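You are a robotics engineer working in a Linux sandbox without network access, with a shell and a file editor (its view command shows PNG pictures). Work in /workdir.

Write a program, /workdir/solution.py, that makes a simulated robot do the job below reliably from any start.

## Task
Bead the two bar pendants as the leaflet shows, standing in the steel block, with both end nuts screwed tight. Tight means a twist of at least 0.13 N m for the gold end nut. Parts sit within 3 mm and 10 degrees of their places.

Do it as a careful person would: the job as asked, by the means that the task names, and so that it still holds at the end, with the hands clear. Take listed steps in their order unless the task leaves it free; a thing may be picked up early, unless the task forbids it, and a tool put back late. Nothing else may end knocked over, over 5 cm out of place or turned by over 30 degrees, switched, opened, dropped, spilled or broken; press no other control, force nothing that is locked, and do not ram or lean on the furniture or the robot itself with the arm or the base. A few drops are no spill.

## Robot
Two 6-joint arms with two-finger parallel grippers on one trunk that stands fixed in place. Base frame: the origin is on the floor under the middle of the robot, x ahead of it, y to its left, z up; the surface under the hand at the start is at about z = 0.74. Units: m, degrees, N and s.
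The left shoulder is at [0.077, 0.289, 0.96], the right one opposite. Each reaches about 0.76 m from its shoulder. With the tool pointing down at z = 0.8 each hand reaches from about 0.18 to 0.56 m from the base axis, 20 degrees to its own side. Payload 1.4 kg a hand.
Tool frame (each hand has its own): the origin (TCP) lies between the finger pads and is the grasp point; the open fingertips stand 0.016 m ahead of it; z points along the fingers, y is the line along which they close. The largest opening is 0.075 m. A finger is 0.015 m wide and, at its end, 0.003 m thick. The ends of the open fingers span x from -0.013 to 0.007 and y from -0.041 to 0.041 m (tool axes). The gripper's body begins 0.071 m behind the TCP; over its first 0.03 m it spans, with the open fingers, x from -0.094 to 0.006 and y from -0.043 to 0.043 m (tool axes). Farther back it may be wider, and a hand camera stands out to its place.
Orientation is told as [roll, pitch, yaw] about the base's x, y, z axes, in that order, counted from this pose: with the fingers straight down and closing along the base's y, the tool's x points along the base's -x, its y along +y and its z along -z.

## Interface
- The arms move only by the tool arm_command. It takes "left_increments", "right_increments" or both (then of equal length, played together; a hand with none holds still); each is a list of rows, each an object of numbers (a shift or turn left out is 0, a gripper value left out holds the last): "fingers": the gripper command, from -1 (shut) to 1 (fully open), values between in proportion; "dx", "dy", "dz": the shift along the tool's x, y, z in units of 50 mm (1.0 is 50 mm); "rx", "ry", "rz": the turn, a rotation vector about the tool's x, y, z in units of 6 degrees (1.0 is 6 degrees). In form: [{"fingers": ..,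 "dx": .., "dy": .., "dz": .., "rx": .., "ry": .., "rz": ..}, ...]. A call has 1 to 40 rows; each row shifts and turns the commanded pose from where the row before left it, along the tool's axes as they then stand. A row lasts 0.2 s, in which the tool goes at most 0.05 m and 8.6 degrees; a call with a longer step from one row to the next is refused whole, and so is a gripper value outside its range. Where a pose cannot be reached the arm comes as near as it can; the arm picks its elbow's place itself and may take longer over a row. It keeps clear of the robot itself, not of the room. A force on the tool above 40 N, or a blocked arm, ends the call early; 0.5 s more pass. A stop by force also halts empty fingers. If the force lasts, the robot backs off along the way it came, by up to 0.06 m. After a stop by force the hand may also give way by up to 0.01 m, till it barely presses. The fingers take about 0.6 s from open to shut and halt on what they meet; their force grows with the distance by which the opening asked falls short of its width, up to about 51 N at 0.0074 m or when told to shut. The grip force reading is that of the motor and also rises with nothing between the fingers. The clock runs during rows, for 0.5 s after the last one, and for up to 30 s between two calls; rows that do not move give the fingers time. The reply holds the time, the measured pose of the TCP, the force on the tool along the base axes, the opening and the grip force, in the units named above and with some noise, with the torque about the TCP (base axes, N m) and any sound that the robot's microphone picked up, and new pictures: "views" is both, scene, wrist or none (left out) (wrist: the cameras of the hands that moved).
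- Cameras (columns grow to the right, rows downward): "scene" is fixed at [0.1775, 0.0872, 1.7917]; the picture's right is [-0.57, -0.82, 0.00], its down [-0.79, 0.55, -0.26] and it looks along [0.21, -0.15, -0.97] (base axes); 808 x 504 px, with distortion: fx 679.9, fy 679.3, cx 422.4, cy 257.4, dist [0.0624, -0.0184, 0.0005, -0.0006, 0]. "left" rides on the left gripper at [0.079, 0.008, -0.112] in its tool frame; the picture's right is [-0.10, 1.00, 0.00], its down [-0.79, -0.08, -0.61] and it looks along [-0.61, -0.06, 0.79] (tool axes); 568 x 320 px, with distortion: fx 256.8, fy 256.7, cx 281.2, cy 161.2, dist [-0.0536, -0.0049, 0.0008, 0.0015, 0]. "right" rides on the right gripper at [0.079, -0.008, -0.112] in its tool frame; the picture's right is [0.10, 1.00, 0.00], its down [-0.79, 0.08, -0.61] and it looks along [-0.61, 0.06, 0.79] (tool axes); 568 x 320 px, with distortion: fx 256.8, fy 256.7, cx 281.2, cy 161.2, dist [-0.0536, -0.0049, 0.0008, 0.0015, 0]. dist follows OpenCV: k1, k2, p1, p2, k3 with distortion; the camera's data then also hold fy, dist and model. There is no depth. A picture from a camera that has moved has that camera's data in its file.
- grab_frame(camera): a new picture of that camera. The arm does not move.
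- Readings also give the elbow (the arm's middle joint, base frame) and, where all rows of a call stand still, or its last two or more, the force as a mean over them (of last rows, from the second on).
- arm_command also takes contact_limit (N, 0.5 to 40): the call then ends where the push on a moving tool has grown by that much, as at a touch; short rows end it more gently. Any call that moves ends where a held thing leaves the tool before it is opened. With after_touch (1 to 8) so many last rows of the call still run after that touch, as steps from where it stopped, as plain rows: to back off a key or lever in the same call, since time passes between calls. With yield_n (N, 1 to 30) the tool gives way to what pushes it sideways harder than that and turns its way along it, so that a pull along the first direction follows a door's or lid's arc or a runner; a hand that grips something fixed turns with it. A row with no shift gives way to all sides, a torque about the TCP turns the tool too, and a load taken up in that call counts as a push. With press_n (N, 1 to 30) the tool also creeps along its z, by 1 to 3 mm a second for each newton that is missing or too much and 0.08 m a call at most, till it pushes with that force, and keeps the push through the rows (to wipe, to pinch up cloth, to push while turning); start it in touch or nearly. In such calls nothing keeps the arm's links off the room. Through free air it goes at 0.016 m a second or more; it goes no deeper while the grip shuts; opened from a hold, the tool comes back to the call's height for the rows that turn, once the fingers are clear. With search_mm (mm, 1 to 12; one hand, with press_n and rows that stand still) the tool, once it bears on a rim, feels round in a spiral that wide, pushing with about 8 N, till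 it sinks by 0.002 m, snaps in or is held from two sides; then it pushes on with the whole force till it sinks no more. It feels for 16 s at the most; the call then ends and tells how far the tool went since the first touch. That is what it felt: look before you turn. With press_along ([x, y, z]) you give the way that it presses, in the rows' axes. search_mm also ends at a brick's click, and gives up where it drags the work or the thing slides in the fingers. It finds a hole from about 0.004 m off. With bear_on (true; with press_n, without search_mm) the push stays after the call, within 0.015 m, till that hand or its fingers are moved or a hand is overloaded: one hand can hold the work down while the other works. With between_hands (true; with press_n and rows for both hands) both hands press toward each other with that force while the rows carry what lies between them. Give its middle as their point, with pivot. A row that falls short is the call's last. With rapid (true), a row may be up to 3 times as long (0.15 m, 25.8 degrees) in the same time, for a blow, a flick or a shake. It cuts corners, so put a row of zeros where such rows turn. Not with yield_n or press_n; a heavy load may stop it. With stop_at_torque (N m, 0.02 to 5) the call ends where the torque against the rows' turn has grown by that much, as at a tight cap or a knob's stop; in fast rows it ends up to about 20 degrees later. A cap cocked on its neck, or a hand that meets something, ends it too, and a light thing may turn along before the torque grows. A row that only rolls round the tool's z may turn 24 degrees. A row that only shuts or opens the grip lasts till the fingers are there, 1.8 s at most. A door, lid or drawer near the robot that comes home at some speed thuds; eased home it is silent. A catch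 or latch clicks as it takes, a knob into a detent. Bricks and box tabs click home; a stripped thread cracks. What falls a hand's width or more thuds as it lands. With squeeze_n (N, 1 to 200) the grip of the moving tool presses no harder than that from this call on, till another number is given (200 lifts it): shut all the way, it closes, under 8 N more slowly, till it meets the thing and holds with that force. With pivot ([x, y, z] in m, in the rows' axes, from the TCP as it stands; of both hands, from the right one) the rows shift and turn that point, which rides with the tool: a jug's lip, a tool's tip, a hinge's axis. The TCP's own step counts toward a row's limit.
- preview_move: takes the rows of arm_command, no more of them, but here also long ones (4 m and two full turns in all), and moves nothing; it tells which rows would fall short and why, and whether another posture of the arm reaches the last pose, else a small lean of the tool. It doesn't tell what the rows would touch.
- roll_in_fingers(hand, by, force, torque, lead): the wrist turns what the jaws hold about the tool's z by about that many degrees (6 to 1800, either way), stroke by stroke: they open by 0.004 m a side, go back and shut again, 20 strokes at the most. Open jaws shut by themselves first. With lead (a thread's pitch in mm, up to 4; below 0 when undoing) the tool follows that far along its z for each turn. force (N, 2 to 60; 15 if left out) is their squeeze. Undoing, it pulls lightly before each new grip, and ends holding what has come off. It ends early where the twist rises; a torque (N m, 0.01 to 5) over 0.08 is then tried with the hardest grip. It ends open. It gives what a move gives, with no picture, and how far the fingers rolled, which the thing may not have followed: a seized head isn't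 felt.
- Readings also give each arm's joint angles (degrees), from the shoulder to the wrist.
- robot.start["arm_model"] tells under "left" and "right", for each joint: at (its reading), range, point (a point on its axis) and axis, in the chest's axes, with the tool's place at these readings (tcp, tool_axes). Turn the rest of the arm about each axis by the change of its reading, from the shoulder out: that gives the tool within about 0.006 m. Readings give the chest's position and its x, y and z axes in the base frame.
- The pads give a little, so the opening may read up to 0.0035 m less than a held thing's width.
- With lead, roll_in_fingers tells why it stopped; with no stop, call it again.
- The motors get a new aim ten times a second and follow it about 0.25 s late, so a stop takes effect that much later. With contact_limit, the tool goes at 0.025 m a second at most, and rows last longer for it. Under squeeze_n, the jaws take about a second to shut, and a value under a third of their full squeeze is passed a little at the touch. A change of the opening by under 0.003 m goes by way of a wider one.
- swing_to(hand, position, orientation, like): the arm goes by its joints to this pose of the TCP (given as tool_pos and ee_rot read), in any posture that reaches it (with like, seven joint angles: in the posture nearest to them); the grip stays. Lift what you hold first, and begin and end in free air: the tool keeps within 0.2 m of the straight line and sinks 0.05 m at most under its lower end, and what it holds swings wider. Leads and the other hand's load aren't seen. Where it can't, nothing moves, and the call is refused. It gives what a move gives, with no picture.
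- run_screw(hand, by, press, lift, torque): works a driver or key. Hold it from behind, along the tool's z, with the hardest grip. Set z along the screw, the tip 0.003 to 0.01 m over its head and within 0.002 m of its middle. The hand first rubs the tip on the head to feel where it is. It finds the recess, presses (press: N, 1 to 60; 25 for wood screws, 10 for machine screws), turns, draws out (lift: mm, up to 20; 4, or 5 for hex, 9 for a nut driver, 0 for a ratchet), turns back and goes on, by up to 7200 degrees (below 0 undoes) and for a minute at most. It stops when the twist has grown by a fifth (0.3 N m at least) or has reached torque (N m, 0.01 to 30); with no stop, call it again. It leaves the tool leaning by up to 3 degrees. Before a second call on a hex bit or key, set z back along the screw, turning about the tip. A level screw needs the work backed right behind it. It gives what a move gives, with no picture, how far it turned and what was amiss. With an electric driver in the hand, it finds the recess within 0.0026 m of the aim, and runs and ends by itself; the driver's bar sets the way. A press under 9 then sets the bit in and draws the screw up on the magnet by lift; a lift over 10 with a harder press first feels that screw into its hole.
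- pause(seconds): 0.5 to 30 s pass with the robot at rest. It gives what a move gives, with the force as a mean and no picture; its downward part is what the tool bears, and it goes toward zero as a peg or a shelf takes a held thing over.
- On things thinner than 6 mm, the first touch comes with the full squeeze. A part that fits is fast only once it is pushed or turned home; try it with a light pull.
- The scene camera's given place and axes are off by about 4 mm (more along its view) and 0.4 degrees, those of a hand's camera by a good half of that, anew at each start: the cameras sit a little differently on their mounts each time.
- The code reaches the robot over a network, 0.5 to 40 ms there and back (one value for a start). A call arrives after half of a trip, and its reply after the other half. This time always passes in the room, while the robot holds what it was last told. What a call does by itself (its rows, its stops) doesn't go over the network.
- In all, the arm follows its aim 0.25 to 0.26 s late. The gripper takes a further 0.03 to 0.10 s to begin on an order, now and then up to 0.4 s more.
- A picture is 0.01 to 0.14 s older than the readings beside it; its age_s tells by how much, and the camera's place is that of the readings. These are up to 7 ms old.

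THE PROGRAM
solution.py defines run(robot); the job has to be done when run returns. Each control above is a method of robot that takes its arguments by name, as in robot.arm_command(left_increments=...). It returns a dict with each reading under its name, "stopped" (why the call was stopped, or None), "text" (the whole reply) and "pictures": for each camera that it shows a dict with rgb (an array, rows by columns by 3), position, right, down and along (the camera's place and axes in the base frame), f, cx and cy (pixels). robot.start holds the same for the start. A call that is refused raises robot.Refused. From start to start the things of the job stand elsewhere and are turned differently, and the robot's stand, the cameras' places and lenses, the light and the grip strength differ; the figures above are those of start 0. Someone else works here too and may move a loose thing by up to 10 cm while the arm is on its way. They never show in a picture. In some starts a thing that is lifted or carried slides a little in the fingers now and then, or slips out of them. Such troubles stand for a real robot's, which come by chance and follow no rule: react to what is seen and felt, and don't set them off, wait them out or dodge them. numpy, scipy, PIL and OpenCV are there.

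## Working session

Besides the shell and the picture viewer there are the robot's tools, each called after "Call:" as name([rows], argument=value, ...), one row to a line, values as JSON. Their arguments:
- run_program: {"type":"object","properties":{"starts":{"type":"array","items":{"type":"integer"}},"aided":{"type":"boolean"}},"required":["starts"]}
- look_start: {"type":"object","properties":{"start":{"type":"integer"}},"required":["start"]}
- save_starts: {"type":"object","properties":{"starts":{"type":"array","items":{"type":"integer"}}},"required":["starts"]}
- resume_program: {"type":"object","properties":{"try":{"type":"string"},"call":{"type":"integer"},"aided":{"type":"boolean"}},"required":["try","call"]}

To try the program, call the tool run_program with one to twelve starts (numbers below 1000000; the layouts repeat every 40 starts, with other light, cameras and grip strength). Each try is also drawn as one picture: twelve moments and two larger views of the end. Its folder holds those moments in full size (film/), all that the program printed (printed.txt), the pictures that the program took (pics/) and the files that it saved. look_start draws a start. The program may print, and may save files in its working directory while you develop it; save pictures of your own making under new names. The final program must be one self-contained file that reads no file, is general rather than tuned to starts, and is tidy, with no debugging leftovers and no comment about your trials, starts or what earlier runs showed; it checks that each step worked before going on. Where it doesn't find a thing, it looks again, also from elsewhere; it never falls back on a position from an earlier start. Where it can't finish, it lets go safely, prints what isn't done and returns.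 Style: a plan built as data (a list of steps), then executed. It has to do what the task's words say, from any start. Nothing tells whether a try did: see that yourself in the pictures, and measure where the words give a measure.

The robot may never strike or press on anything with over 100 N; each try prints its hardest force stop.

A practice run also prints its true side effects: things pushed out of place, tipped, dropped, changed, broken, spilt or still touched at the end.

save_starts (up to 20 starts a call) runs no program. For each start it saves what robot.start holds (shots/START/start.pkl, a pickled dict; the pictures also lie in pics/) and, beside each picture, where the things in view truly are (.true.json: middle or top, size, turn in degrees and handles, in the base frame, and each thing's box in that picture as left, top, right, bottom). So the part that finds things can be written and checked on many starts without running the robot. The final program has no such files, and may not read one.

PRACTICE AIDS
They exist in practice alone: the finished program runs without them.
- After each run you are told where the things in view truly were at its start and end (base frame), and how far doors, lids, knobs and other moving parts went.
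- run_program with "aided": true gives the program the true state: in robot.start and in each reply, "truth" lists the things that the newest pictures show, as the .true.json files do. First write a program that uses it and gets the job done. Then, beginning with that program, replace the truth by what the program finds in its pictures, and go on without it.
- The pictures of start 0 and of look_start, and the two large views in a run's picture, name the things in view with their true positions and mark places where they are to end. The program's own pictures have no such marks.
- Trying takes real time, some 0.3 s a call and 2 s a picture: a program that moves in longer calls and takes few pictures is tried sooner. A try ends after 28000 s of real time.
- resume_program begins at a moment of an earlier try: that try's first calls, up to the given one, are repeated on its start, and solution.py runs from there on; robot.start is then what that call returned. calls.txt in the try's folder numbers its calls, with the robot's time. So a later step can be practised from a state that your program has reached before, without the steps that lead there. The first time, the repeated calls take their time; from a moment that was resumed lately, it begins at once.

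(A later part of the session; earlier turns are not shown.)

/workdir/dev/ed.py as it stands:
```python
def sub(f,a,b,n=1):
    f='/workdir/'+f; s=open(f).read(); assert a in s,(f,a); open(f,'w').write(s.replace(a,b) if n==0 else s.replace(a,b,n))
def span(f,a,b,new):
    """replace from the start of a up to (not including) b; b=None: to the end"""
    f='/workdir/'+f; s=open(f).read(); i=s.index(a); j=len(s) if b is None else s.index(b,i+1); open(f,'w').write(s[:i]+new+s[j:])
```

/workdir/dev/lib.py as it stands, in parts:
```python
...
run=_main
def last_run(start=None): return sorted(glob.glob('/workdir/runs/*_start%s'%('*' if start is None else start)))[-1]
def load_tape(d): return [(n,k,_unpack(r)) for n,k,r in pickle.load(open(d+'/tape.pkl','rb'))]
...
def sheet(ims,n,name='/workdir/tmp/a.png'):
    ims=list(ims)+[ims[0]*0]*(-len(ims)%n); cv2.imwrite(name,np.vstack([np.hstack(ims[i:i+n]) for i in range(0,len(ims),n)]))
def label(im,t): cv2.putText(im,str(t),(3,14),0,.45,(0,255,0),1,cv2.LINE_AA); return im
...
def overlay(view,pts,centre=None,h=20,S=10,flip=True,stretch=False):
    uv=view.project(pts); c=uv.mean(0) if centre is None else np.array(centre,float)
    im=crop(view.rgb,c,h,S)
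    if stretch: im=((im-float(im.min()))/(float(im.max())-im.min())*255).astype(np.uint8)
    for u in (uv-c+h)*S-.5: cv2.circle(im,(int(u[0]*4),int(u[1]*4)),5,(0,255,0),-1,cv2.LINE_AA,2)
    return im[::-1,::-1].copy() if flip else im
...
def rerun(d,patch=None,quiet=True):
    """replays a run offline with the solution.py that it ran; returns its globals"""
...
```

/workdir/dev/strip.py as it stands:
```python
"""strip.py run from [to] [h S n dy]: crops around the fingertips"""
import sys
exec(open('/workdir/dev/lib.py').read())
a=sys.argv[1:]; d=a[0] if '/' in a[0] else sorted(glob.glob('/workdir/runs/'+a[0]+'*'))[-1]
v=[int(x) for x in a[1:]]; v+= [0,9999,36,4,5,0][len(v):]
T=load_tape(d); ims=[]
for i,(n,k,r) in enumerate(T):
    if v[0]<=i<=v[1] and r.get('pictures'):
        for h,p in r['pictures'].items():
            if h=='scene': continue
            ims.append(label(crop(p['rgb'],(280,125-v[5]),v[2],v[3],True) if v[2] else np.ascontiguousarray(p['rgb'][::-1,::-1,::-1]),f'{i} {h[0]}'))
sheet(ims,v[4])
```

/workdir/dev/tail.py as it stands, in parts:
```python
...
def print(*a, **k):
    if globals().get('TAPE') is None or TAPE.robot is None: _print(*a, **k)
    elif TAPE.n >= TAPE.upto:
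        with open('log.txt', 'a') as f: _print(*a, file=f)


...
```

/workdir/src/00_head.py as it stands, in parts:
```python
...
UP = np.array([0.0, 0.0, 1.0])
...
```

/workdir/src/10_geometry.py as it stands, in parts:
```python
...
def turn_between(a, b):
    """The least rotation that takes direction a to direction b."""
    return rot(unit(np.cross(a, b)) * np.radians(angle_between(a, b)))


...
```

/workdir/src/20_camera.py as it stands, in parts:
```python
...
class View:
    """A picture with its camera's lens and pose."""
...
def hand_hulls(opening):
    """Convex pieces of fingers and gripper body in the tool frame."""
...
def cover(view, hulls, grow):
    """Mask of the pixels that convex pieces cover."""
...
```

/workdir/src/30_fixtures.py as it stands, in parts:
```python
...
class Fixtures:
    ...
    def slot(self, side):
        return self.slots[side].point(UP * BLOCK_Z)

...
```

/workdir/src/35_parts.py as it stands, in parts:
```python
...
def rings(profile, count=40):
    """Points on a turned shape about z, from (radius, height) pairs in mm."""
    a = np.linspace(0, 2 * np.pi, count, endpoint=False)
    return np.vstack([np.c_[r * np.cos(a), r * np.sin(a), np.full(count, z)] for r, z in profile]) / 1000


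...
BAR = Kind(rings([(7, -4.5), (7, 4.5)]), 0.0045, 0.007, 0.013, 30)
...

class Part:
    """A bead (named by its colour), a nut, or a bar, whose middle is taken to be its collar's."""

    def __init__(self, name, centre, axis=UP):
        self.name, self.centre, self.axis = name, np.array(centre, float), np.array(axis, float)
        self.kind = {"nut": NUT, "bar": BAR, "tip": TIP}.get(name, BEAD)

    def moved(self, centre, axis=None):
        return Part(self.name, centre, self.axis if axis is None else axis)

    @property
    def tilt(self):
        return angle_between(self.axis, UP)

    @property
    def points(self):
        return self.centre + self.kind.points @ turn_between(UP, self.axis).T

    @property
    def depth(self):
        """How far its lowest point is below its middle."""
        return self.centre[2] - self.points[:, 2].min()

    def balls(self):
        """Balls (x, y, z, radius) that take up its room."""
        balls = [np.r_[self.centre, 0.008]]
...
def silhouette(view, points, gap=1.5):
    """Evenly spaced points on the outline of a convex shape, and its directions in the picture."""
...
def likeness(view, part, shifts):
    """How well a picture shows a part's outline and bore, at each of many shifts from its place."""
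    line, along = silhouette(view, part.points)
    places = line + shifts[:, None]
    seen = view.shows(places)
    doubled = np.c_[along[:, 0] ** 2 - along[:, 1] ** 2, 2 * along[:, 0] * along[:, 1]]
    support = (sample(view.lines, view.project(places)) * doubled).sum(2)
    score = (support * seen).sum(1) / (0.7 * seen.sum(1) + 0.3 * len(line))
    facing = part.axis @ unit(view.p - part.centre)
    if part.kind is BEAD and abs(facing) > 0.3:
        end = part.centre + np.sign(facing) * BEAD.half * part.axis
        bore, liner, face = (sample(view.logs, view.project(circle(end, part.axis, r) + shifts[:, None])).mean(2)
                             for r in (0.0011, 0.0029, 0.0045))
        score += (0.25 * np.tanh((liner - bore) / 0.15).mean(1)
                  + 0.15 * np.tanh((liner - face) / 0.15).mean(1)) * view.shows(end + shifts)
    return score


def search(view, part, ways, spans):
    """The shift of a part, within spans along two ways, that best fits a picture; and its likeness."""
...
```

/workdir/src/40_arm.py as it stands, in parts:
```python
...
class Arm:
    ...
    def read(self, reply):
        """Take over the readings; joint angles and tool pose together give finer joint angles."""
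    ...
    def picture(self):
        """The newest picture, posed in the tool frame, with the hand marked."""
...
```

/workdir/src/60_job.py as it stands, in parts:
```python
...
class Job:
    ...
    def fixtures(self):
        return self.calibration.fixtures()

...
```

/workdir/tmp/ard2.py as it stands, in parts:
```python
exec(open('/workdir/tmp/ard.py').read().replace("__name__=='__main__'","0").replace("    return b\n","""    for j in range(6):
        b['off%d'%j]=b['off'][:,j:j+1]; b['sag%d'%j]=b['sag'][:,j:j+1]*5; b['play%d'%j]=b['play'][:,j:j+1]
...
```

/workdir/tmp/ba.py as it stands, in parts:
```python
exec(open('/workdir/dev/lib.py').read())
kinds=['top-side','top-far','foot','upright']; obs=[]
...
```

Call:
run_program(starts=[42,44,53,46], aided=true)

```text
start 42: the program ran to its end; ended at 171 s after 103 calls; force stops 0; side effects: bar is still touched; picture: runs/023_start42/film.png
truly, at the start (base frame, m): gold pendant bar middle [0.425, -0.17, 0.79], turned -90.0 degrees; red bead middle [0.222, 0.21, 0.746], turned 48.0 degrees; white bead middle [0.465, 0.211, 0.756], turned 78.0 degrees; black bead middle [0.48, 0.259, 0.756], turned -34.0 degrees; white bead middle [0.535, -0.05, 0.746], turned 58.0 degrees; gold pendant bar middle [0.425, -0.23, 0.79], turned -90.0 degrees; green bead middle [0.41, 0.3, 0.756], turned 91.0 degrees; blue bead middle [0.224, 0.008, 0.746], turned 118.0 degrees; yellow bead middle [0.22, 0.109, 0.746], turned -153.0 degrees; blue bead middle [0.506, 0.09, 0.746], turned 83.0 degrees; gold end nut middle [0.377, -0.091, 0.758], turned -172.0 degrees; gold end nut middle [0.387, -0.307, 0.758], turned 113.0 degrees; purple bead middle [0.32, 0.222, 0.756], turned -90.0 degrees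; steel beading block middle [0.385, 0.0, 0.763], turned -90.0 degrees; grey beading board middle [0.375, 0.0, 0.752], turned -90.0 degrees; pink bead middle [0.375, 0.27, 0.756], turned -90.0 degrees
truly, at the end (base frame, m): gold pendant bar middle [0.385, 0.034, 0.802], turned -90.0 degrees; red bead middle [0.222, 0.21, 0.746], turned 48.0 degrees; white bead middle [0.465, 0.211, 0.756], turned 78.0 degrees; black bead middle [0.48, 0.259, 0.756], turned -34.0 degrees; white bead middle [0.535, -0.05, 0.746], turned 58.0 degrees; gold pendant bar middle [0.384, -0.035, 0.825], turned -97.0 degrees; green bead middle [0.41, 0.3, 0.756], turned 91.0 degrees; blue bead middle [0.224, 0.008, 0.746], turned 118.0 degrees; blue bead middle [0.506, 0.09, 0.746], turned 83.0 degrees; gold end nut middle [0.377, -0.091, 0.758], turned -172.0 degrees; gold end nut middle [0.387, -0.307, 0.758], turned 113.0 degrees; steel beading block middle [0.385, 0.0, 0.763], turned -90.0 degrees; grey beading board middle [0.375, 0.0, 0.752], turned -90.0 degrees; purple bead middle [0.32, 0.222, 0.756], turned -90.0 degrees; leaflet middle [0.666, 0.0, 0.873], turned -90.0 degrees; pink bead middle [0.375, 0.27, 0.756], turned -90.0 degrees
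tion.py", line 1647, in run
    MAIN(TAPE)
    ~~~~^^^^^^
  File "solution.py", line 1555, in run
    skill(job, name, side)
    ~~~~~^^^^^^^^^^^^^^^^^
  File "solution.py", line 1481, in seat
    raise Trouble("the bar did not go into its slot")
<run_path>.Trouble: the bar did not go into its slot

calls 103 pictures 25

start 44: the program ran to its end; ended at 176 s after 111 calls; force stops 0; side effects: bar is still touched; picture: runs/023_start44/film.png
truly, at the start (base frame, m): gold pendant bar middle [0.425, -0.22, 0.79], turned -90.0 degrees; red bead middle [0.427, 0.338, 0.746], turned 95.0 degrees; white bead middle [0.449, -0.022, 0.756], turned 78.0 degrees; black bead middle [0.519, 0.067, 0.746], turned -164.0 degrees; white bead middle [0.218, 0.091, 0.746], turned -100.0 degrees; gold pendant bar middle [0.425, -0.28, 0.79], turned -90.0 degrees; green bead middle [0.289, 0.008, 0.756], turned -96.0 degrees; blue bead middle [0.222, 0.054, 0.746], turned -15.0 degrees; yellow bead middle [0.45, -0.189, 0.756], turned 47.0 degrees; blue bead middle [0.422, 0.126, 0.756], turned 100.0 degrees; gold end nut middle [0.364, -0.142, 0.758], turned 106.0 degrees; gold end nut middle [0.373, -0.347, 0.758], turned 90.0 degrees; purple bead middle [0.32, 0.172, 0.756], turned -90.0 degrees; pink bead middle [0.375, 0.22, 0.756], turned -90.0 degrees; steel beading block middle [0.385, -0.05, 0.763], turned -90.0 degrees; grey beading board middle [0.375, -0.05, 0.752], turned -90.0 degrees
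truly, at the end (base frame, m): gold pendant bar middle [0.385, -0.015, 0.802], turned -86.0 degrees; red bead middle [0.427, 0.338, 0.746], turned 95.0 degrees; white bead middle [0.449, -0.022, 0.756], turned 78.0 degrees; black bead middle [0.519, 0.067, 0.746], turned -164.0 degrees; white bead middle [0.218, 0.091, 0.746], turned -100.0 degrees; gold pendant bar middle [0.394, -0.082, 0.825], turned -98.0 degrees; green bead middle [0.289, 0.008, 0.756], turned -96.0 degrees; blue bead middle [0.222, 0.054, 0.746], turned -15.0 degrees; yellow bead middle [0.45, -0.189, 0.756], turned 47.0 degrees; blue bead middle [0.422, 0.126, 0.756], turned 100.0 degrees; gold end nut middle [0.364, -0.142, 0.758], turned 106.0 degrees; gold end nut middle [0.373, -0.347, 0.758], turned 90.0 degrees; steel beading block middle [0.385, -0.05, 0.763], turned -90.0 degrees; grey beading board middle [0.375, -0.05, 0.752], turned -90.0 degrees; purple bead middle [0.32, 0.172, 0.756], turned -90.0 degrees; leaflet middle [0.7, -0.057, 0.873], turned -79.0 degrees
tion.py", line 1647, in run
    MAIN(TAPE)
    ~~~~^^^^^^
  File "solution.py", line 1555, in run
    skill(job, name, side)
    ~~~~~^^^^^^^^^^^^^^^^^
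  File "solution.py", line 1481, in seat
    raise Trouble("the bar did not go into its slot")
<run_path>.Trouble: the bar did not go into its slot

calls 111 pictures 26

start 53: the program ran to its end; ended at 252 s after 159 calls; force stops 0; side effects: none; picture: runs/023_start53/film.png
truly, at the start (base frame, m): gold pendant bar middle [0.525, -0.32, 0.79], turned -90.0 degrees; red bead middle [0.415, -0.185, 0.756], turned -107.0 degrees; white bead middle [0.384, -0.221, 0.756], turned -48.0 degrees; black bead middle [0.532, 0.225, 0.746], turned -159.0 degrees; white bead middle [0.413, -0.144, 0.756], turned -93.0 degrees; gold pendant bar middle [0.525, -0.38, 0.79], turned -90.0 degrees; green bead middle [0.341, -0.07, 0.746], turned -95.0 degrees; blue bead middle [0.621, 0.05, 0.746], turned -63.0 degrees; yellow bead middle [0.461, 0.208, 0.746], turned 163.0 degrees; blue bead middle [0.694, 0.075, 0.746], turned -44.0 degrees; gold end nut middle [0.423, -0.288, 0.758], turned 165.0 degrees; gold end nut middle [0.51, -0.458, 0.758], turned -41.0 degrees; purple bead middle [0.42, 0.072, 0.756], turned -90.0 degrees; pink bead middle [0.475, 0.12, 0.756], turned -90.0 degrees; steel beading block middle [0.485, -0.15, 0.763], turned -90.0 degrees; grey beading board middle [0.475, -0.15, 0.752], turned -90.0 degrees
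truly, at the end (base frame, m): gold pendant bar middle [0.485, -0.115, 0.802], turned -90.0 degrees; red bead middle [0.485, -0.115, 0.791], turned -98.0 degrees; white bead middle [0.384, -0.221, 0.756], turned -48.0 degrees; black bead middle [0.532, 0.225, 0.746], turned -159.0 degrees; white bead middle [0.484, -0.115, 0.803], turned -96.0 degrees; gold pendant bar middle [0.485, -0.185, 0.802], turned -90.0 degrees; green bead middle [0.485, -0.186, 0.791], turned -127.0 degrees; blue bead middle [0.621, 0.05, 0.746], turned -63.0 degrees; yellow bead middle [0.461, 0.208, 0.746], turned 163.0 degrees; blue bead middle [0.694, 0.075, 0.746], turned -44.0 degrees; gold end nut middle [0.423, -0.288, 0.758], turned 165.0 degrees; gold end nut middle [0.51, -0.458, 0.758], turned -41.0 degrees; pink bead middle [0.475, 0.12, 0.756], turned -90.0 degrees; purple bead middle [0.42, 0.072, 0.756], turned -90.0 degrees; leaflet middle [0.817, -0.175, 0.873], turned -87.0 degrees; yellow polishing cloth middle [0.64, 0.377, 0.757]
n pick
    part.centre = self.sighted(self.look(arm), part, 0.005)
                  ~~~~~~~~~~~~^^^^^^^^^^^^^^^^^^^^^^^^^^^^^
  File "solution.py", line 1352, in sighted
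    raise Trouble(f"the {part.name} was not where it had been seen")
<run_path>.Trouble: the blue was not where it had been seen

calls 159 pictures 42

start 46: the program ran to its end; ended at 138 s after 85 calls; force stops 0; side effects: bar is still touched; picture: runs/023_start46/film.png
truly, at the start (base frame, m): gold pendant bar middle [0.525, -0.27, 0.79], turned -90.0 degrees; red bead middle [0.33, 0.137, 0.746], turned -56.0 degrees; white bead middle [0.313, 0.223, 0.746], turned 112.0 degrees; black bead middle [0.56, 0.139, 0.756], turned 71.0 degrees; white bead middle [0.546, 0.244, 0.746], turned 56.0 degrees; gold pendant bar middle [0.525, -0.33, 0.79], turned -90.0 degrees; green bead middle [0.324, 0.1, 0.746], turned 55.0 degrees; blue bead middle [0.314, -0.139, 0.746], turned -44.0 degrees; yellow bead middle [0.62, -0.057, 0.746], turned -81.0 degrees; blue bead middle [0.31, -0.029, 0.746], turned 43.0 degrees; gold end nut middle [0.598, -0.247, 0.748], turned 66.0 degrees; gold end nut middle [0.478, -0.405, 0.758], turned -169.0 degrees; purple bead middle [0.42, 0.122, 0.756], turned -90.0 degrees; pink bead middle [0.475, 0.17, 0.756], turned -90.0 degrees; steel beading block middle [0.485, -0.1, 0.763], turned -90.0 degrees; grey beading board middle [0.475, -0.1, 0.752], turned -90.0 degrees
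truly, at the end (base frame, m): gold pendant bar middle [0.49, -0.073, 0.822], turned -97.0 degrees; red bead middle [0.33, 0.137, 0.746], turned -56.0 degrees; white bead middle [0.313, 0.223, 0.746], turned 112.0 degrees; black bead middle [0.56, 0.139, 0.756], turned 71.0 degrees; white bead middle [0.546, 0.244, 0.746], turned 56.0 degrees; gold pendant bar middle [0.525, -0.33, 0.79], turned -90.0 degrees; green bead middle [0.324, 0.1, 0.746], turned 55.0 degrees; blue bead middle [0.314, -0.139, 0.746], turned -44.0 degrees; yellow bead middle [0.62, -0.057, 0.746], turned -81.0 degrees; blue bead middle [0.31, -0.029, 0.746], turned 43.0 degrees; gold end nut middle [0.598, -0.247, 0.748], turned 66.0 degrees; gold end nut middle [0.478, -0.405, 0.758], turned -169.0 degrees; steel beading block middle [0.485, -0.1, 0.763], turned -90.0 degrees; grey beading board middle [0.475, -0.1, 0.752], turned -90.0 degrees; purple bead middle [0.42, 0.122, 0.756], turned -90.0 degrees; pink bead middle [0.475, 0.17, 0.756], turned -90.0 degrees
tion.py", line 1647, in run
    MAIN(TAPE)
    ~~~~^^^^^^
  File "solution.py", line 1555, in run
    skill(job, name, side)
    ~~~~~^^^^^^^^^^^^^^^^^
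  File "solution.py", line 1481, in seat
    raise Trouble("the bar did not go into its slot")
<run_path>.Trouble: the bar did not go into its slot

calls 85 pictures 20
```

```bash
cd /workdir; grep -v "look" runs/023_start46/log.txt | cut -c1-130 | sed -n 2,62p; python3 dev/strip.py 023_start46 14 90 40 3 6 10
```

```text
22 51 ===== seat bar left
22 51 grip bar [ 0.52 -0.29  0.77] right [ 1. 21.] [ 1.   0.  13.6] True
23 57 sighted bar [0.5  4.38 0.  ] 0.65 [ 516.5  -283.92  768.7 ]
24 59     line up [-7.68  0.48] [ 0.35  0.7   0.73 -0.87 -0.62 -0.46]
25 60     line up [0.24 0.18] [ 0.03 -0.04  0.04 -0.85 -0.12 -0.07]
26 61     line up [-0.08  0.32] [ 0.03  0.83  0.01 -0.09  0.03  0.05]
27 62     down [ 0.17 -0.24  0.16] [-0.02  1.59 -0.15  0.2  -0.02 -0.04]
27 62 touch -0.2
28 63 sighted bar [0.25 0.62 0.  ] 0.62 [ 516.75 -283.3   768.7 ]
28 63 off [-0.33  1.23 -0.46]
29 65 shut 12.9
30 66 hold [ 2.35  0.01 14.13] [ 0.7   0.   -0.26] 0.3
31 71 hold [ 9.61  0.88 11.43] [ 7.26  0.88 -2.7 ] 0.15
31 71     line up [-16.07  -4.8 ] [ 0.08  0.88  0.15 -0.48 -0.66 -0.15]
32 72     line up [-0.65  0.19] [-0.04 -0.01  0.01 -0.65 -0.48  0.05]
33 73     line up [-1.   -0.44] [-0.04  0.62 -0.   -0.11 -0.08  0.05]
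34 74     line up [-0.49 -0.21] [ 0.12  0.05  0.05 -0.5  -0.48  0.01]
35 75     line up [2.5  0.19] [ 0.11 -0.01 -0.07  0.19 -0.59 -0.11]
36 76     line up [0.81 0.03] [-0.12  0.04 -0.04  0.4   0.04  0.02]
37 77     line up [ 0.95 -0.18] [-0.06 -0.05  0.01  0.64 -0.03 -0.02]
39 79     down [-1.51 -0.5  -0.2 ] [-0.08  0.99  0.   -0.02  0.03  0.05]
40 80   slid [-0.66 -3.77 -2.01]
41 82   upright [-0.86 -2.02 -0.4 ]
43 85 hold [ 9.61  0.76 11.43] [ 0.   -0.12 -0.  ] 0.19
43 85     line up [-6.85  0.09] [ 0.23 -0.99  0.13 -0.27 -0.64  0.35]
44 86     line up [-2.59  0.01] [ 0.01 -0.1   0.11 -1.   -0.01  0.1 ]
45 87     line up [ 1.49 -0.16] [-0.01 -0.   -0.02 -0.62 -0.05 -0.03]
46 88     line up [ 2.05 -0.  ] [ 0.01  0.95 -0.12  0.25  0.04  0.03]
47 89     line up [-0.83 -0.07] [ 0.02 -0.    0.08 -0.05 -0.03  0.02]
48 90     line up [-0.62 -0.05] [ 0.08 -0.02  0.01 -0.5  -0.04 -0.01]
49 91     line up [ 0.16 -0.11] [-0.04  0.07 -0.12 -0.32  0.01 -0.  ]
50 92     down [-0.76 -0.49 -2.25] [ 0.06  0.77 -0.03 -0.   -0.   -0.03]
51 93   slid [ 0.32 -3.87 -2.39]
52 95   upright [-0.57 -1.4  -1.16]
54 98 hold [ 9.73  0.63 11.38] [ 0.12 -0.12 -0.04] 0.2
54 98     line up [-6.27 -0.58] [ 0.16 -1.1   0.41 -0.48 -0.54 -0.47]
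55 99     line up [ 0.82 -0.51] [ 0.12 -0.15  0.13 -0.4  -0.04 -0.04]
56 100     line up [ 0.41 -0.41] [-0.06  0.76  0.05 -0.17  0.06  0.  ]
57 101     line up [-0.23 -0.  ] [ 0.16  0.05  0.01  0.28 -0.46 -0.07]
58 102     down [-0.86 -0.34 -1.51] [-0.04  0.88 -0.07  0.04 -0.04 -0.02]
59 104   slid [ 0.64 -4.39 -2.52]
60 106   upright [-0.62 -1.2  -0.93]
62 108 hold [ 9.73  0.63 11.38] [ 0.  0. -0.] 0.2
62 108     line up [-6.38 -1.39] [ 0.08 -1.15  0.46 -0.6  -0.51  0.57]
63 110     line up [ 1.53 -0.38] [ 0.12 -0.05  0.04 -0.26 -0.7  -0.01]
64 110     line up [ 1.99 -0.31] [-0.04  0.87 -0.26  0.38  0.05  0.03]
65 111     line up [ 0.26 -0.11] [-0.02  0.04 -0.04  0.45 -0.36 -0.03]
66 112     down [ 0.25  0.31 -0.54] [-0.01  0.93  0.03  0.05  0.01  0.03]
67 114   slid [ 0.69 -2.21 -2.68]
68 116   upright [ 0.31 -0.26 -1.47]
70 118 hold [ 9.73  0.63 11.38] [ 0.  0. -0.] 0.21
70 118     line up [-6.71 -0.49] [ 0.23 -0.93  0.12 -0.32 -0.71  0.19]
71 120     line up [ 0.31 -0.86] [-0.02 -0.09  0.13 -0.35 -0.04  0.06]
72 121     line up [ 0.13 -0.87] [ 0.    0.97 -0.13  0.08  0.   -0.01]
73 122     line up [ 0.26 -0.47] [ 0.03  0.04  0.02  0.01 -0.5  -0.06]
74 122     line up [ 0.24 -0.31] [ 0.13 -0.01 -0.04  0.42 -0.66 -0.01]
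75 124     down [-0.39  0.53 -1.94] [-0.16  0.78  0.    0.09 -0.02  0.1 ]
76 125   slid [ 1.14 -2.51 -1.96]
77 127   upright [-0.4  -0.18 -0.81]
79 130 hold [ 9.73  0.63 11.38] [ 0.  0. -0.] 0.21
79 130     line up [-4.77 -1.42] [ 0.17 -1.04  0.32 -0.08 -0.67 -0.52]
```

View /workdir/tmp/a.png

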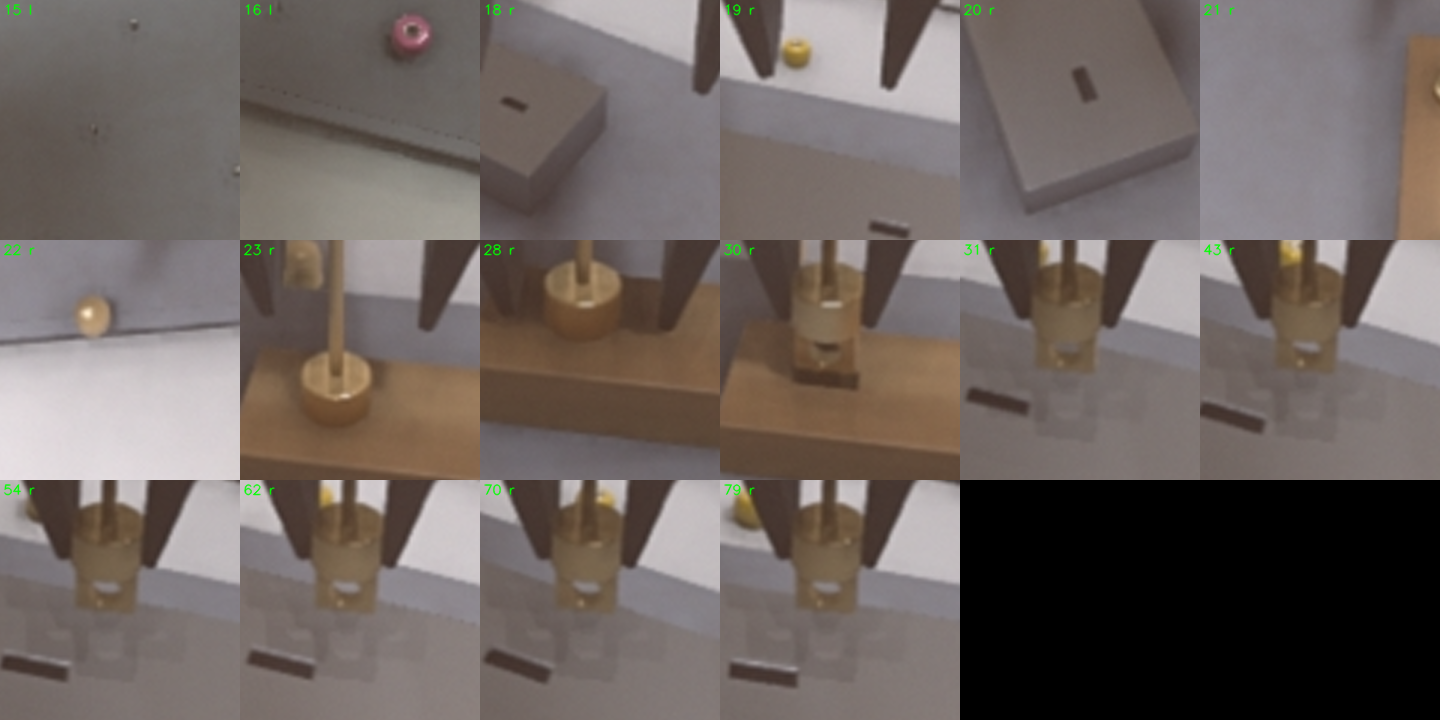

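```bash
cd /workdir; cat > dev/ds.py <<'EOF'
"""ds.py out pattern...: collects the pictures that sighted / measure_hold / rod_tip were given"""
exec(open('/workdir/dev/lib.py').read())
def mk(o):
    v=View(dict(rgb=o['rgb'],position=o['p'],right=o['R'][:,0],down=o['R'][:,1],along=o['R'][:,2],f=o['f'][0],fy=o['f'][1],cx=o['c'][0],cy=o['c'][1],dist=o['dist']))
    v.hidden=o['hidden'] if 'hidden' in o else cover(v,hand_hulls(o['opening']),1); return v
def collect(pats):
  out=[]
  for d in sorted(sum((glob.glob('/workdir/runs/'+p+'*') for p in pats),[])):
    def patch(G):
        J=G['Job']; s0=J.sighted; m0=J.measure_hold; r0=J.rod_tip
        def rec(mode,view,**k): out.append(dict(dict(run=d.split('start')[-1],n=G['TAPE'].n,mode=mode,rgb=view.rgb,p=view.p,R=view.R,f=view.f,c=view.c,dist=view.dist),**k))
        def sighted(self,view,part,span,*a):
            rec('hover' if span>.006 else 'touch',view,hidden=view.hidden,name=part.name,centre=part.centre.copy(),axis=part.axis.copy()); return s0(self,view,part,span,*a)
        def mh(self,view):
            arm,part,point,axis=self.hold
            rec('hold',view,p=arm.mount[0],R=arm.mount[1],opening=arm.opening,name=part.name,centre=point.copy(),axis=axis.copy()); return m0(self,view)
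        def rt(self,view,side):
            rec('rod',view,hidden=view.hidden,name='tip',centre=self.fixtures.slot(side)+.064*UP,axis=UP); return r0(self,view,side)
        J.sighted=sighted; J.measure_hold=mh; J.rod_tip=rt
    rerun(d,patch)
  return out
if __name__=='__main__' and len(sys.argv)>2:
    out=collect(sys.argv[2:]); pickle.dump(out,open('/workdir/tmp/'+sys.argv[1],'wb')); print(len(out))
EOF
python3 dev/ds.py ds2.pkl 023_
cat > tmp/t.py <<'EOF'
exec(open('/workdir/dev/ed.py').read())
f='src/35_parts.py'
sub(f,'''    @property
    def depth(self):''','''    @property
    def pieces(self):
        """Convex pieces whose outlines show in a picture."""
        more = BAR_PIECES if self.kind is BAR else []
        return [self.points] + [self.centre + piece @ turn_between(UP, self.axis).T for piece in more]

    @property
    def depth(self):''')
sub(f,'''

class Part:''','''BAR_PIECES = [rings([(7, 4.5)]), rings([(1.5, 4.5), (1.5, 16)]),
              np.array(list(product((-2, 2), (-6, 6), (-16.5, -4.5)))) / 1000]


class Part:''')
sub(f,'''    line, along = silhouette(view, part.points)
    places''','''    line, along = map(np.vstack, zip(*(silhouette(view, piece) for piece in part.pieces)))
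    places''')
EOF
python3 tmp/t.py
cat > tmp/t.py <<'EOF'
__name__='x'; exec(open('/workdir/dev/ds.py').read())
D=pickle.load(open('/workdir/tmp/ds.pkl','rb'))+pickle.load(open('/workdir/tmp/ds2.pkl','rb')); ims=[]; last=None
for o in D:
    if o['name']!='bar': continue
    v=mk(o); part=Part(o['name'],o['centre'],o['axis'])
    if o['mode']=='hold':
        if last is not None: part.centre=last.copy()
        last=part.centre
        part.centre[1]=0; ways=np.array([np.cross(part.axis,[0,1,0]),[0,1,0]]); spans=(.009,.0015)
    else: ways=np.eye(3)[:2]; spans=(.012,.012); last=None
    d,s=search(v,part,ways,spans)
    print(o['run'],o['n'],o['mode'][:3],'%.1f %.1f %.2f'%(d[0]*1e3,d[1]*1e3,s),end=' | ')
    if o['mode']=='hold' and len(ims)<24 and np.random.rand()<.35:
        line=np.vstack([silhouette(v,p+d,4)[0] for p in part.pieces])
        im=overlay(v,line,h=26,S=4,stretch=True); label(im,f"{o['run']} {o['n']} {s:.2f}"); ims.append(im)
sheet(ims,8)
EOF
python3 tmp/t.py
```

```text
  end: Trouble('the bar did not go into its slot')
  end: Trouble('the bar did not go into its slot')
  end: Trouble('the bar did not go into its slot')
  end: Trouble('the blue was not where it had been seen')
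73
40 17 hov 0.4 0.5 0.48 | 40 20 tou 0.0 1.1 0.43 | 40 22 hol 0.8 -0.2 0.25 | 40 23 hol 0.5 -0.1 0.29 | 40 30 hol 0.5 -0.1 0.28 | 40 35 hol 0.5 -0.1 0.27 | 40 38 hol 0.3 -0.2 0.29 | 40 46 hol 0.5 0.0 0.29 | 40 49 hol 0.3 -0.2 0.28 | 40 57 hol 0.6 -0.2 0.29 | 40 65 hol 0.6 -0.2 0.30 | 40 68 hol 0.3 -0.2 0.29 | 40 74 hov 0.1 -0.1 0.48 | 40 77 tou 0.3 0.0 0.45 | 40 79 hol 1.3 0.1 0.30 | 40 80 hol 1.3 0.0 0.33 | 40 87 hol 1.3 0.0 0.31 | 40 90 hol 1.5 0.0 0.31 | 40 93 hol 1.3 0.0 0.33 | 40 96 hol 1.4 0.0 0.33 | 40 99 hol 1.3 0.0 0.33 | 40 104 hol 1.3 0.0 0.32 | 40 112 hol 1.3 0.0 0.32 | 40 120 hol 1.3 0.0 0.33 | 41 17 hov 0.5 0.1 0.47 | 41 20 tou 0.6 0.0 0.43 | 41 22 hol 2.2 0.1 0.23 | 41 23 hol 2.2 0.0 0.26 | 41 31 hol 2.1 -0.1 0.27 | 41 34 hol 2.2 0.0 0.27 | 41 40 hov 0.1 -0.1 0.45 | 41 43 tou 0.8 -0.1 0.41 | 41 45 hol 2.2 0.0 0.27 | 41 46 hol 2.1 -0.1 0.32 | 42 17 hov 0.1 -0.1 0.45 | 42 20 tou 0.3 0.1 0.43 | 42 22 hol 1.8 -0.1 0.25 | 44 17 hov 0.5 0.3 0.47 | 44 20 tou 0.8 0.4 0.41 | 44 23 tou 0.5 0.1 0.46 | 44 25 hol 2.3 0.0 0.24 | 44 26 hol 2.2 0.0 0.29 | 44 34 hol 2.2 0.0 0.29 | 44 39 hol 2.0 0.0 0.29 | 44 44 hol 2.0 0.0 0.29 | 44 52 hol 2.0 0.0 0.30 | 44 60 hol 2.0 0.0 0.31 | 44 63 hol 2.2 0.0 0.29 | 44 74 hov 0.3 0.1 0.44 | 44 77 tou 0.8 -0.1 0.38 | 44 80 tou 0.8 0.3 0.43 | 44 82 hol 2.3 0.0 0.28 | 44 83 hol 2.1 0.0 0.32 | 46 17 hov 2.3 -3.1 0.45 | 46 20 tou 0.4 -3.7 0.38 | 53 17 hov -0.2 0.3 0.47 | 53 20 tou -0.1 -0.1 0.39 | 53 22 hol 1.1 -0.2 0.32 | 53 23 hol 0.6 0.0 0.34 | 53 30 hol 0.7 -0.1 0.32 | 53 35 hol 0.7 -0.1 0.32 | 53 42 hol 0.7 0.0 0.31 | 53 47 hol 0.5 -0.1 0.33 | 53 52 hol 0.7 0.0 0.32 | 53 57 hol 0.7 0.0 0.32 | 53 62 hol 0.7 -0.1 0.31 | 53 65 hol 0.7 0.0 0.33 | 42 17 hov 0.5 1.1 0.42 | 42 22 tou -0.1 0.0 0.44 | 42 24 hol 1.3 0.0 0.26 | 42 25 hol 1.1 0.0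 0.28 | 42 34 hov 0.6 0.6 0.46 | 42 40 tou 0.1 0.0 0.45 | 42 42 hol 1.2 0.1 0.29 | 42 43 hol 1.4 0.2 0.31 | 42 50 hol 1.6 0.1 0.31 | 42 58 hol 1.4 0.2 0.29 | 42 70 hol 1.5 0.2 0.30 | 42 82 hol 1.6 0.2 0.29 | 42 95 hol 1.4 0.2 0.30 | 44 17 hov 0.3 0.1 0.44 | 44 22 tou 0.4 0.1 0.46 | 44 24 hol 0.8 0.1 0.25 | 44 25 hol 0.5 0.1 0.27 | 44 35 hol 0.5 0.1 0.28 | 44 47 hov 0.4 0.0 0.47 | 44 52 tou 0.5 0.0 0.43 | 44 54 hol 0.4 0.1 0.25 | 44 55 hol 0.0 0.1 0.29 | 44 64 hol 0.8 0.1 0.28 | 44 77 hol -0.1 0.1 0.27 | 44 84 hol 0.5 0.1 0.28 | 44 92 hol 1.1 -0.1 0.25 | 44 103 hol 0.0 0.0 0.27 | 46 23 hov 0.4 4.4 0.47 | 46 28 tou 0.1 0.6 0.45 | 46 30 hol 0.5 0.2 0.31 | 46 31 hol 0.6 0.1 0.31 | 46 43 hol 0.4 0.1 0.31 | 46 54 hol 0.5 0.1 0.33 | 46 62 hol 0.5 0.1 0.32 | 46 70 hol 0.4 0.1 0.31 | 46 79 hol 0.5 0.1 0.32 | 53 23 hov 0.3 -0.1 0.46 | 53 29 tou 0.3 0.0 0.40 | 53 31 hol -0.8 0.0 0.34 | 53 32 hol -0.6 0.0 0.31 | 53 43 hov 0.3 -0.1 0.45 | 53 48 tou 0.1 0.1 0.43 | 53 50 hol 0.0 0.0 0.33 | 53 51 hol 0.0 0.0 0.34 | 
```

View /workdir/tmp/a.png

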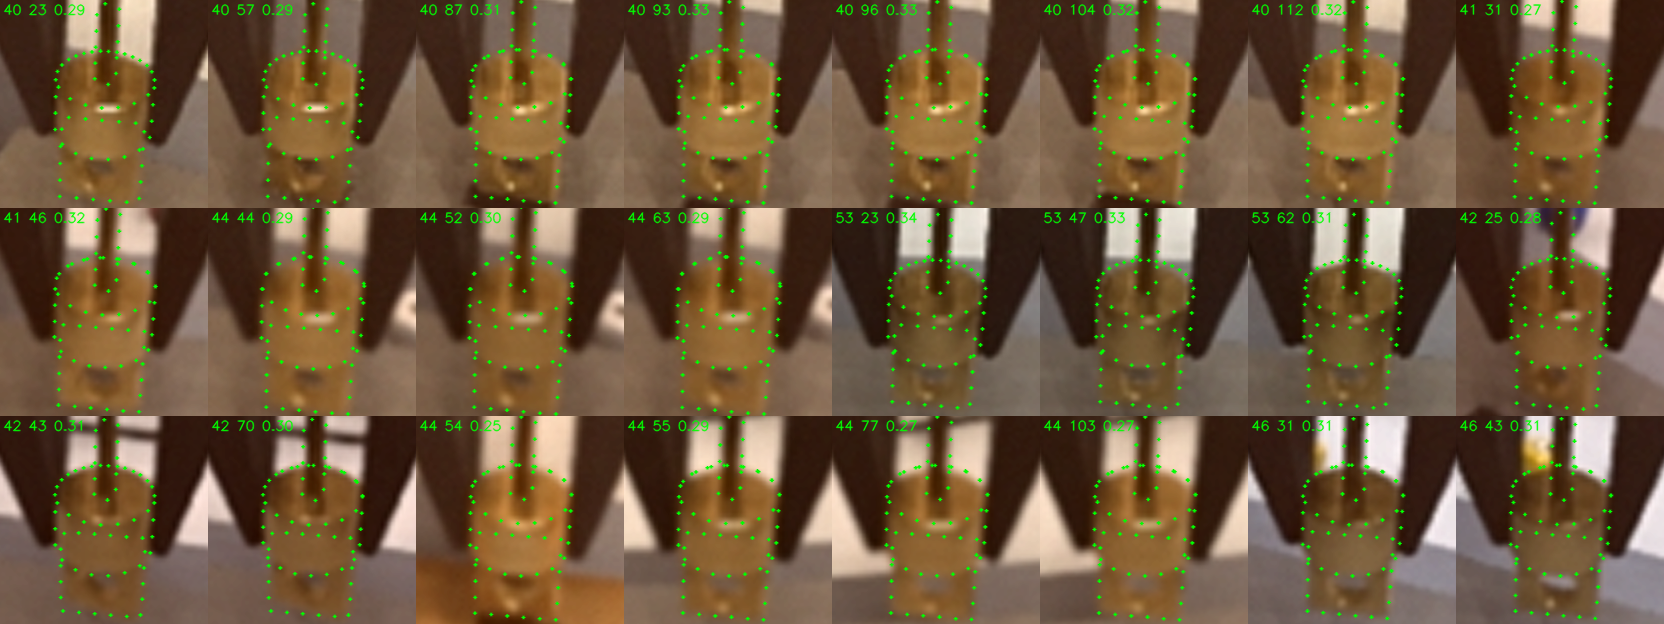

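```bash
cd /workdir; for s in 42 44; do echo == $s; grep -v "look\|line up" runs/023_start$s/log.txt | cut -c1-100 | sed -n 7,40p | grep -v "sighted\|touch\|off\|shut\|grip"; done; echo == 53;  grep -v "line up" runs/023_start53/log.txt | cut -c1-110 | grep -v "^ \|look . True" | sed -n 8,200p | grep -v "shut\|off"
```

```text
== 42
24 63 hold [ 1.4   0.25 14.49] [ 1.05  0.25 -0.39] 0.28
25 67 hold [ 1.28  0.25 14.53] [-0.12  0.    0.04] 0.24
27 69     down [-1.24 -1.03 -1.75] [ 0.07  1.06 -0.17  0.26 -0.04 -0.07]
28 70   slid [-0.17 -1.1  -3.31]
29 73   upright [ -1.     1.49 -10.95]
30 74 seated [-1.38  0.24 -2.28]
33 78 rod [-0.63 -0.75  0.  ] 0.69
33 78 ===== seat bar right
39 87     down [ 0.7  -0.2   0.65] [-0.02  1.52 -0.    0.07  0.09 -0.  ]
42 92 hold [ 1.68  0.13 14.39] [ 1.05  0.12 -0.39] 0.33
43 96 hold [ 1.91  0.   14.3 ] [ 0.23 -0.12 -0.09] 0.18
46 100     down [-0.36  0.11 -0.93] [-0.08  0.97 -0.03  0.05  0.    0.02]
47 101   slid [ 2.27  5.78 -0.96]
48 103   upright [ 0.48  3.67 -0.25]
50 106 hold [ 2.03  0.   14.25] [ 0.12  0.   -0.04] 0.18
54 110     down [-0.99  0.19 -1.19] [ 0.01  0.81 -0.03 -0.06 -0.12 -0.03]
55 112   slid [ 1.48  4.31 -1.46]
56 113   upright [-0.48  3.14 -0.3 ]
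58 116 hold [ 1.91  0.   14.3 ] [-0.12  0.    0.04] 0.18
66 125     down [-0.86 -1.36 -1.79] [ 0.    0.7  -0.01 -0.12 -0.01  0.02]
67 126   slid [ 1.39  3.01 -1.9 ]
68 128   upright [-0.57  2.24 -0.37]
70 131 hold [ 1.91  0.   14.3 ] [ 0.  0. -0.] 0.19
78 139     down [-0.49 -0.4  -1.18] [ 0.21  0.82 -0.02 -0.08 -0.1  -0.04]
79 141   slid [ 1.47  3.39 -1.62]
== 44
24 61 hold [ 1.37  0.12 14.51] [ 0.35  0.12 -0.13] 0.32
25 66 hold [ 1.72  0.37 14.38] [ 0.35  0.25 -0.13] 0.16
31 72     down [-0.54 -0.98 -1.16] [-0.03  0.89  0.01 -0.12  0.02 -0.01]
32 73   slid [-0.85 -2.77 -2.47]
33 75   upright [-0.21 -1.96 -0.99]
35 78 hold [ 1.49  0.37 14.47] [-0.23  0.    0.09] 0.18
40 83     down [-0.12 -0.57 -1.18] [ 0.16  0.92 -0.06  0.   -0.08 -0.02]
41 84   slid [ 0.28 -0.3  -2.68]
42 86   upright [-0.67 -0.16 -8.93]
43 87 seated [ 0.44 -0.22 -0.54]
46 91 rod [-0.63 -0.25  0.  ] 0.59
46 91 ===== seat bar right
51 99     down [ 0.03 -0.38  0.33] [ 0.05  1.34 -0.04  0.04 -0.   -0.03]
54 103 hold [ 1.36  0.12 14.51] [ 0.35  0.12 -0.13] 0.29
55 108 hold [ 1.24 -0.13 14.55] [-0.12 -0.25  0.04] 0.17
60 112     down [-0.75 -0.24 -1.64] [ 0.08  0.8   0.06  0.02 -0.01 -0.01]
61 114   slid [ 1.9   4.03 -1.92]
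62 116   upright [ 1.55  3.47 -1.2 ]
64 119 hold [ 9.2  -1.38 11.58] [ 7.96 -1.25 -2.97] 0.17
73 128     down [-1.37 -0.69 -2.69] [-0.14  0.72  0.01 -0.08  0.   -0.02]
74 129   slid [ 1.83  3.   -2.49]
75 131   upright [ 0.82  1.68 -1.1 ]
77 134 hold [ 9.2  -2.   11.58] [ 0.   -0.62 -0.  ] 0.22
80 137     down [-0.94 -1.12 -1.61] [-0.04  0.69 -0.2   0.1  -0.02  0.01]
81 138   slid [ 1.37  3.97 -2.55]
== 53
31 66 hold [ 1.17  0.25 14.59] [-0.58  0.25  0.22] 0.34
32 70 hold [ 1.05  0.25 14.63] [-0.12  0.    0.04] 0.18
36 75     down [-0.24  0.03 -1.34] [-0.03  0.84 -0.07  0.12 -0.06  0.07]
37 76   slid [ 0.68 -2.8  -2.11]
38 78   upright [ 1.21 -0.62 -7.37]
39 79 seated [ 0.96 -0.57 -0.63]
42 83 rod [-0.88  0.12  0.  ] 0.51
42 83 ===== seat bar right
42 83 grip bar [ 0.52 -0.4   0.77] right [-12.  21.] [ 1.   0.  13.6] True
43 87 sighted bar [ 0.63 -0.25  0.  ] 0.63 [ 520.63 -396.55  768.7 ]
47 92     down [ 0.35 -1.39  0.05] [0.08 1.32 0.   0.05 0.01 0.01]
47 92 touch -0.0
48 93 sighted bar [ 0.37 -0.    0.  ] 0.58 [ 521.   -396.55  768.7 ]
50 96 hold [ 1.17  0.12 14.57] [-0.12  0.12  0.04] 0.32
51 101 hold [ 1.41  0.12 14.48] [ 0.23  0.   -0.09] 0.19
58 108     down [ 0.26 -0.32 -1.25] [-0.02  0.8  -0.04  0.17  0.04  0.02]
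59 109   slid [ 2.77  2.77 -1.43]
60 111   upright [ 0.58 -0.64 -7.51]
61 112 seated [ 0.08 -0.78 -0.22]
64 116 rod [-1.63 -0.38  0.  ] 0.54
64 116 ===== string red left
64 116 grip red [ 0.41 -0.2   0.76] right [16. 21.] [ 1.    0.   13.07] True
65 120 sighted red [0.   0.25 0.  ] 1.18 [ 410.   -200.75  756.  ]
70 125     down [ 0.18  0.06 -0.34] [-0.03  1.36 -0.06  0.    0.07 -0.03]
70 125 touch 0.3
71 126 sighted red [ 0.37 -0.63  0.  ] 0.92 [ 410.38 -201.37  756.  ]
73 130 hold [-0.35  0.25 13.53] [-0.82  0.25  0.3 ] 0.75
74 133 hold [-0.24  0.13 13.49] [ 0.12 -0.12 -0.04] 0.95
74 133 rod [-1.25 -0.    0.  ] 0.58
74 133   over [ 1.27 -1.88 13.05]
78 138     down [-0.93 -0.79 -3.86] [-0.03  0.82 -0.01  0.    0.02  0.03]
79 140 lowered [ 0.   -1.03 -0.21]
82 143 ===== string green right
82 143 grip green [ 0.34 -0.09  0.75] right [38. 21.] [ 1.    0.   13.07] True
83 146 sighted green [-0.25  0.13  0.  ] 1.1 [335.75 -85.87 746.  ]
87 151     down [-0.08  0.2  -0.77] [-0.03  1.43  0.01  0.13  0.05  0.07]
87 151 touch 0.8
88 152 sighted green [ 0.12 -0.    0.  ] 0.81 [335.88 -85.87 746.  ]
90 156 hold [-0.67  0.25 13.63] [-1.29  0.25  0.47] 0.67
91 160 hold [-0.67  0.   13.63] [ 0.   -0.25 -0.  ] 0.98
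91 160 rod [-2. -1.  0.] 0.61
91 160   over [ 2.75  1.93 12.72]
95 164     down [-0.6   0.37 -0.95] [ 0.05  1.22 -0.02  0.05 -0.08 -0.02]
96 166 hold [-0.79  0.   13.67] [-0.12  0.    0.04] 0.99
96 166 rod [-1.63 -0.63  0.  ] 0.56
96 166   over [ 1.87  0.57 10.15]
102 172     down [-0.67  0.17 -1.16] [-0.03  1.23 -0.07  0.05 -0.02 -0.03]
103 173 hold [-0.91  0.   13.71] [-0.12  0.    0.04] 1.0
103 173 rod [-1.63 -0.5   0.  ] 0.58
103 173   over [ 3.03  0.09 11.74]
106 176     down [-0.   -0.29 -1.55] [ 0.06  1.14  0.    0.14  0.01 -0.02]
107 178 hold [-0.91  0.   13.71] [ 0.  0. -0.] 1.0
107 178 rod [-1.5  -0.38  0.  ] 0.57
107 178   over [ 1.25 -0.18  9.96]
113 184     down [-1.19 -0.52 -3.61] [ 0.05  0.86 -0.06  0.14 -0.06  0.03]
114 186 lowered [-1.52  0.25 -1.29]
117 190 ===== string white left
117 190 grip white [ 0.41 -0.16  0.76] right [22. 21.] [ 1.    0.   13.07] True
118 193 sighted white [0.88 0.38 0.  ] 0.85 [ 408.88 -159.62  756.  ]
124 199     down [ 0.01 -0.07 -0.26] [-0.09  1.32  0.01 -0.03 -0.01  0.  ]
124 199 touch 0.3
125 200 sighted white [-0.75 -0.25  0.  ] 0.79 [ 408.13 -159.87  756.  ]
127 204 hold [-0.21 -0.   13.46] [-1.29  0.    0.47] 0.66
128 207 hold [ 0.02  0.25 13.37] [ 0.23  0.25 -0.09] 0.8
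128 207 rod [-1.38 -0.5   0.  ] 0.63
128 207   over [ 0.49  1.99 13.73]
134 213     down [ 0.18  0.18 -1.04] [-0.01  1.21 -0.06  0.22 -0.01  0.01]
135 215 hold [ 0.14  0.12 13.33] [ 0.12 -0.12 -0.04] 0.78
135 215 rod [-1.38 -0.5   0.  ] 0.71
135 215   over [2.72 0.6  8.97]
140 220     down [-1.28 -0.25 -4.13] [ 0.01  0.81 -0.01 -0.09 -0.07  0.01]
141 222 lowered [-0.42  0.1  -0.92]
144 226 ===== string blue right
144 226 grip blue [0.69 0.06 0.75] left [-21.  42.] [ 1.87  0.   13.32] False
148 240 look l False 6/6
148 240 sighted blue [-4.87 -2.    0.  ] 0.71 [684.13  57.   746.  ]
156 249     down [ 1.05  0.55 -2.19] [-0.01  0.96 -0.48  0.79  0.06  0.  ]
156 249 touch 2.2
159 252 sighted blue [-0.25  4.    0.  ] 0.24 [683.88  61.   746.  ]
Traceback (most recent call last):
<run_path>.Trouble: the blue was not where it had been seen
```

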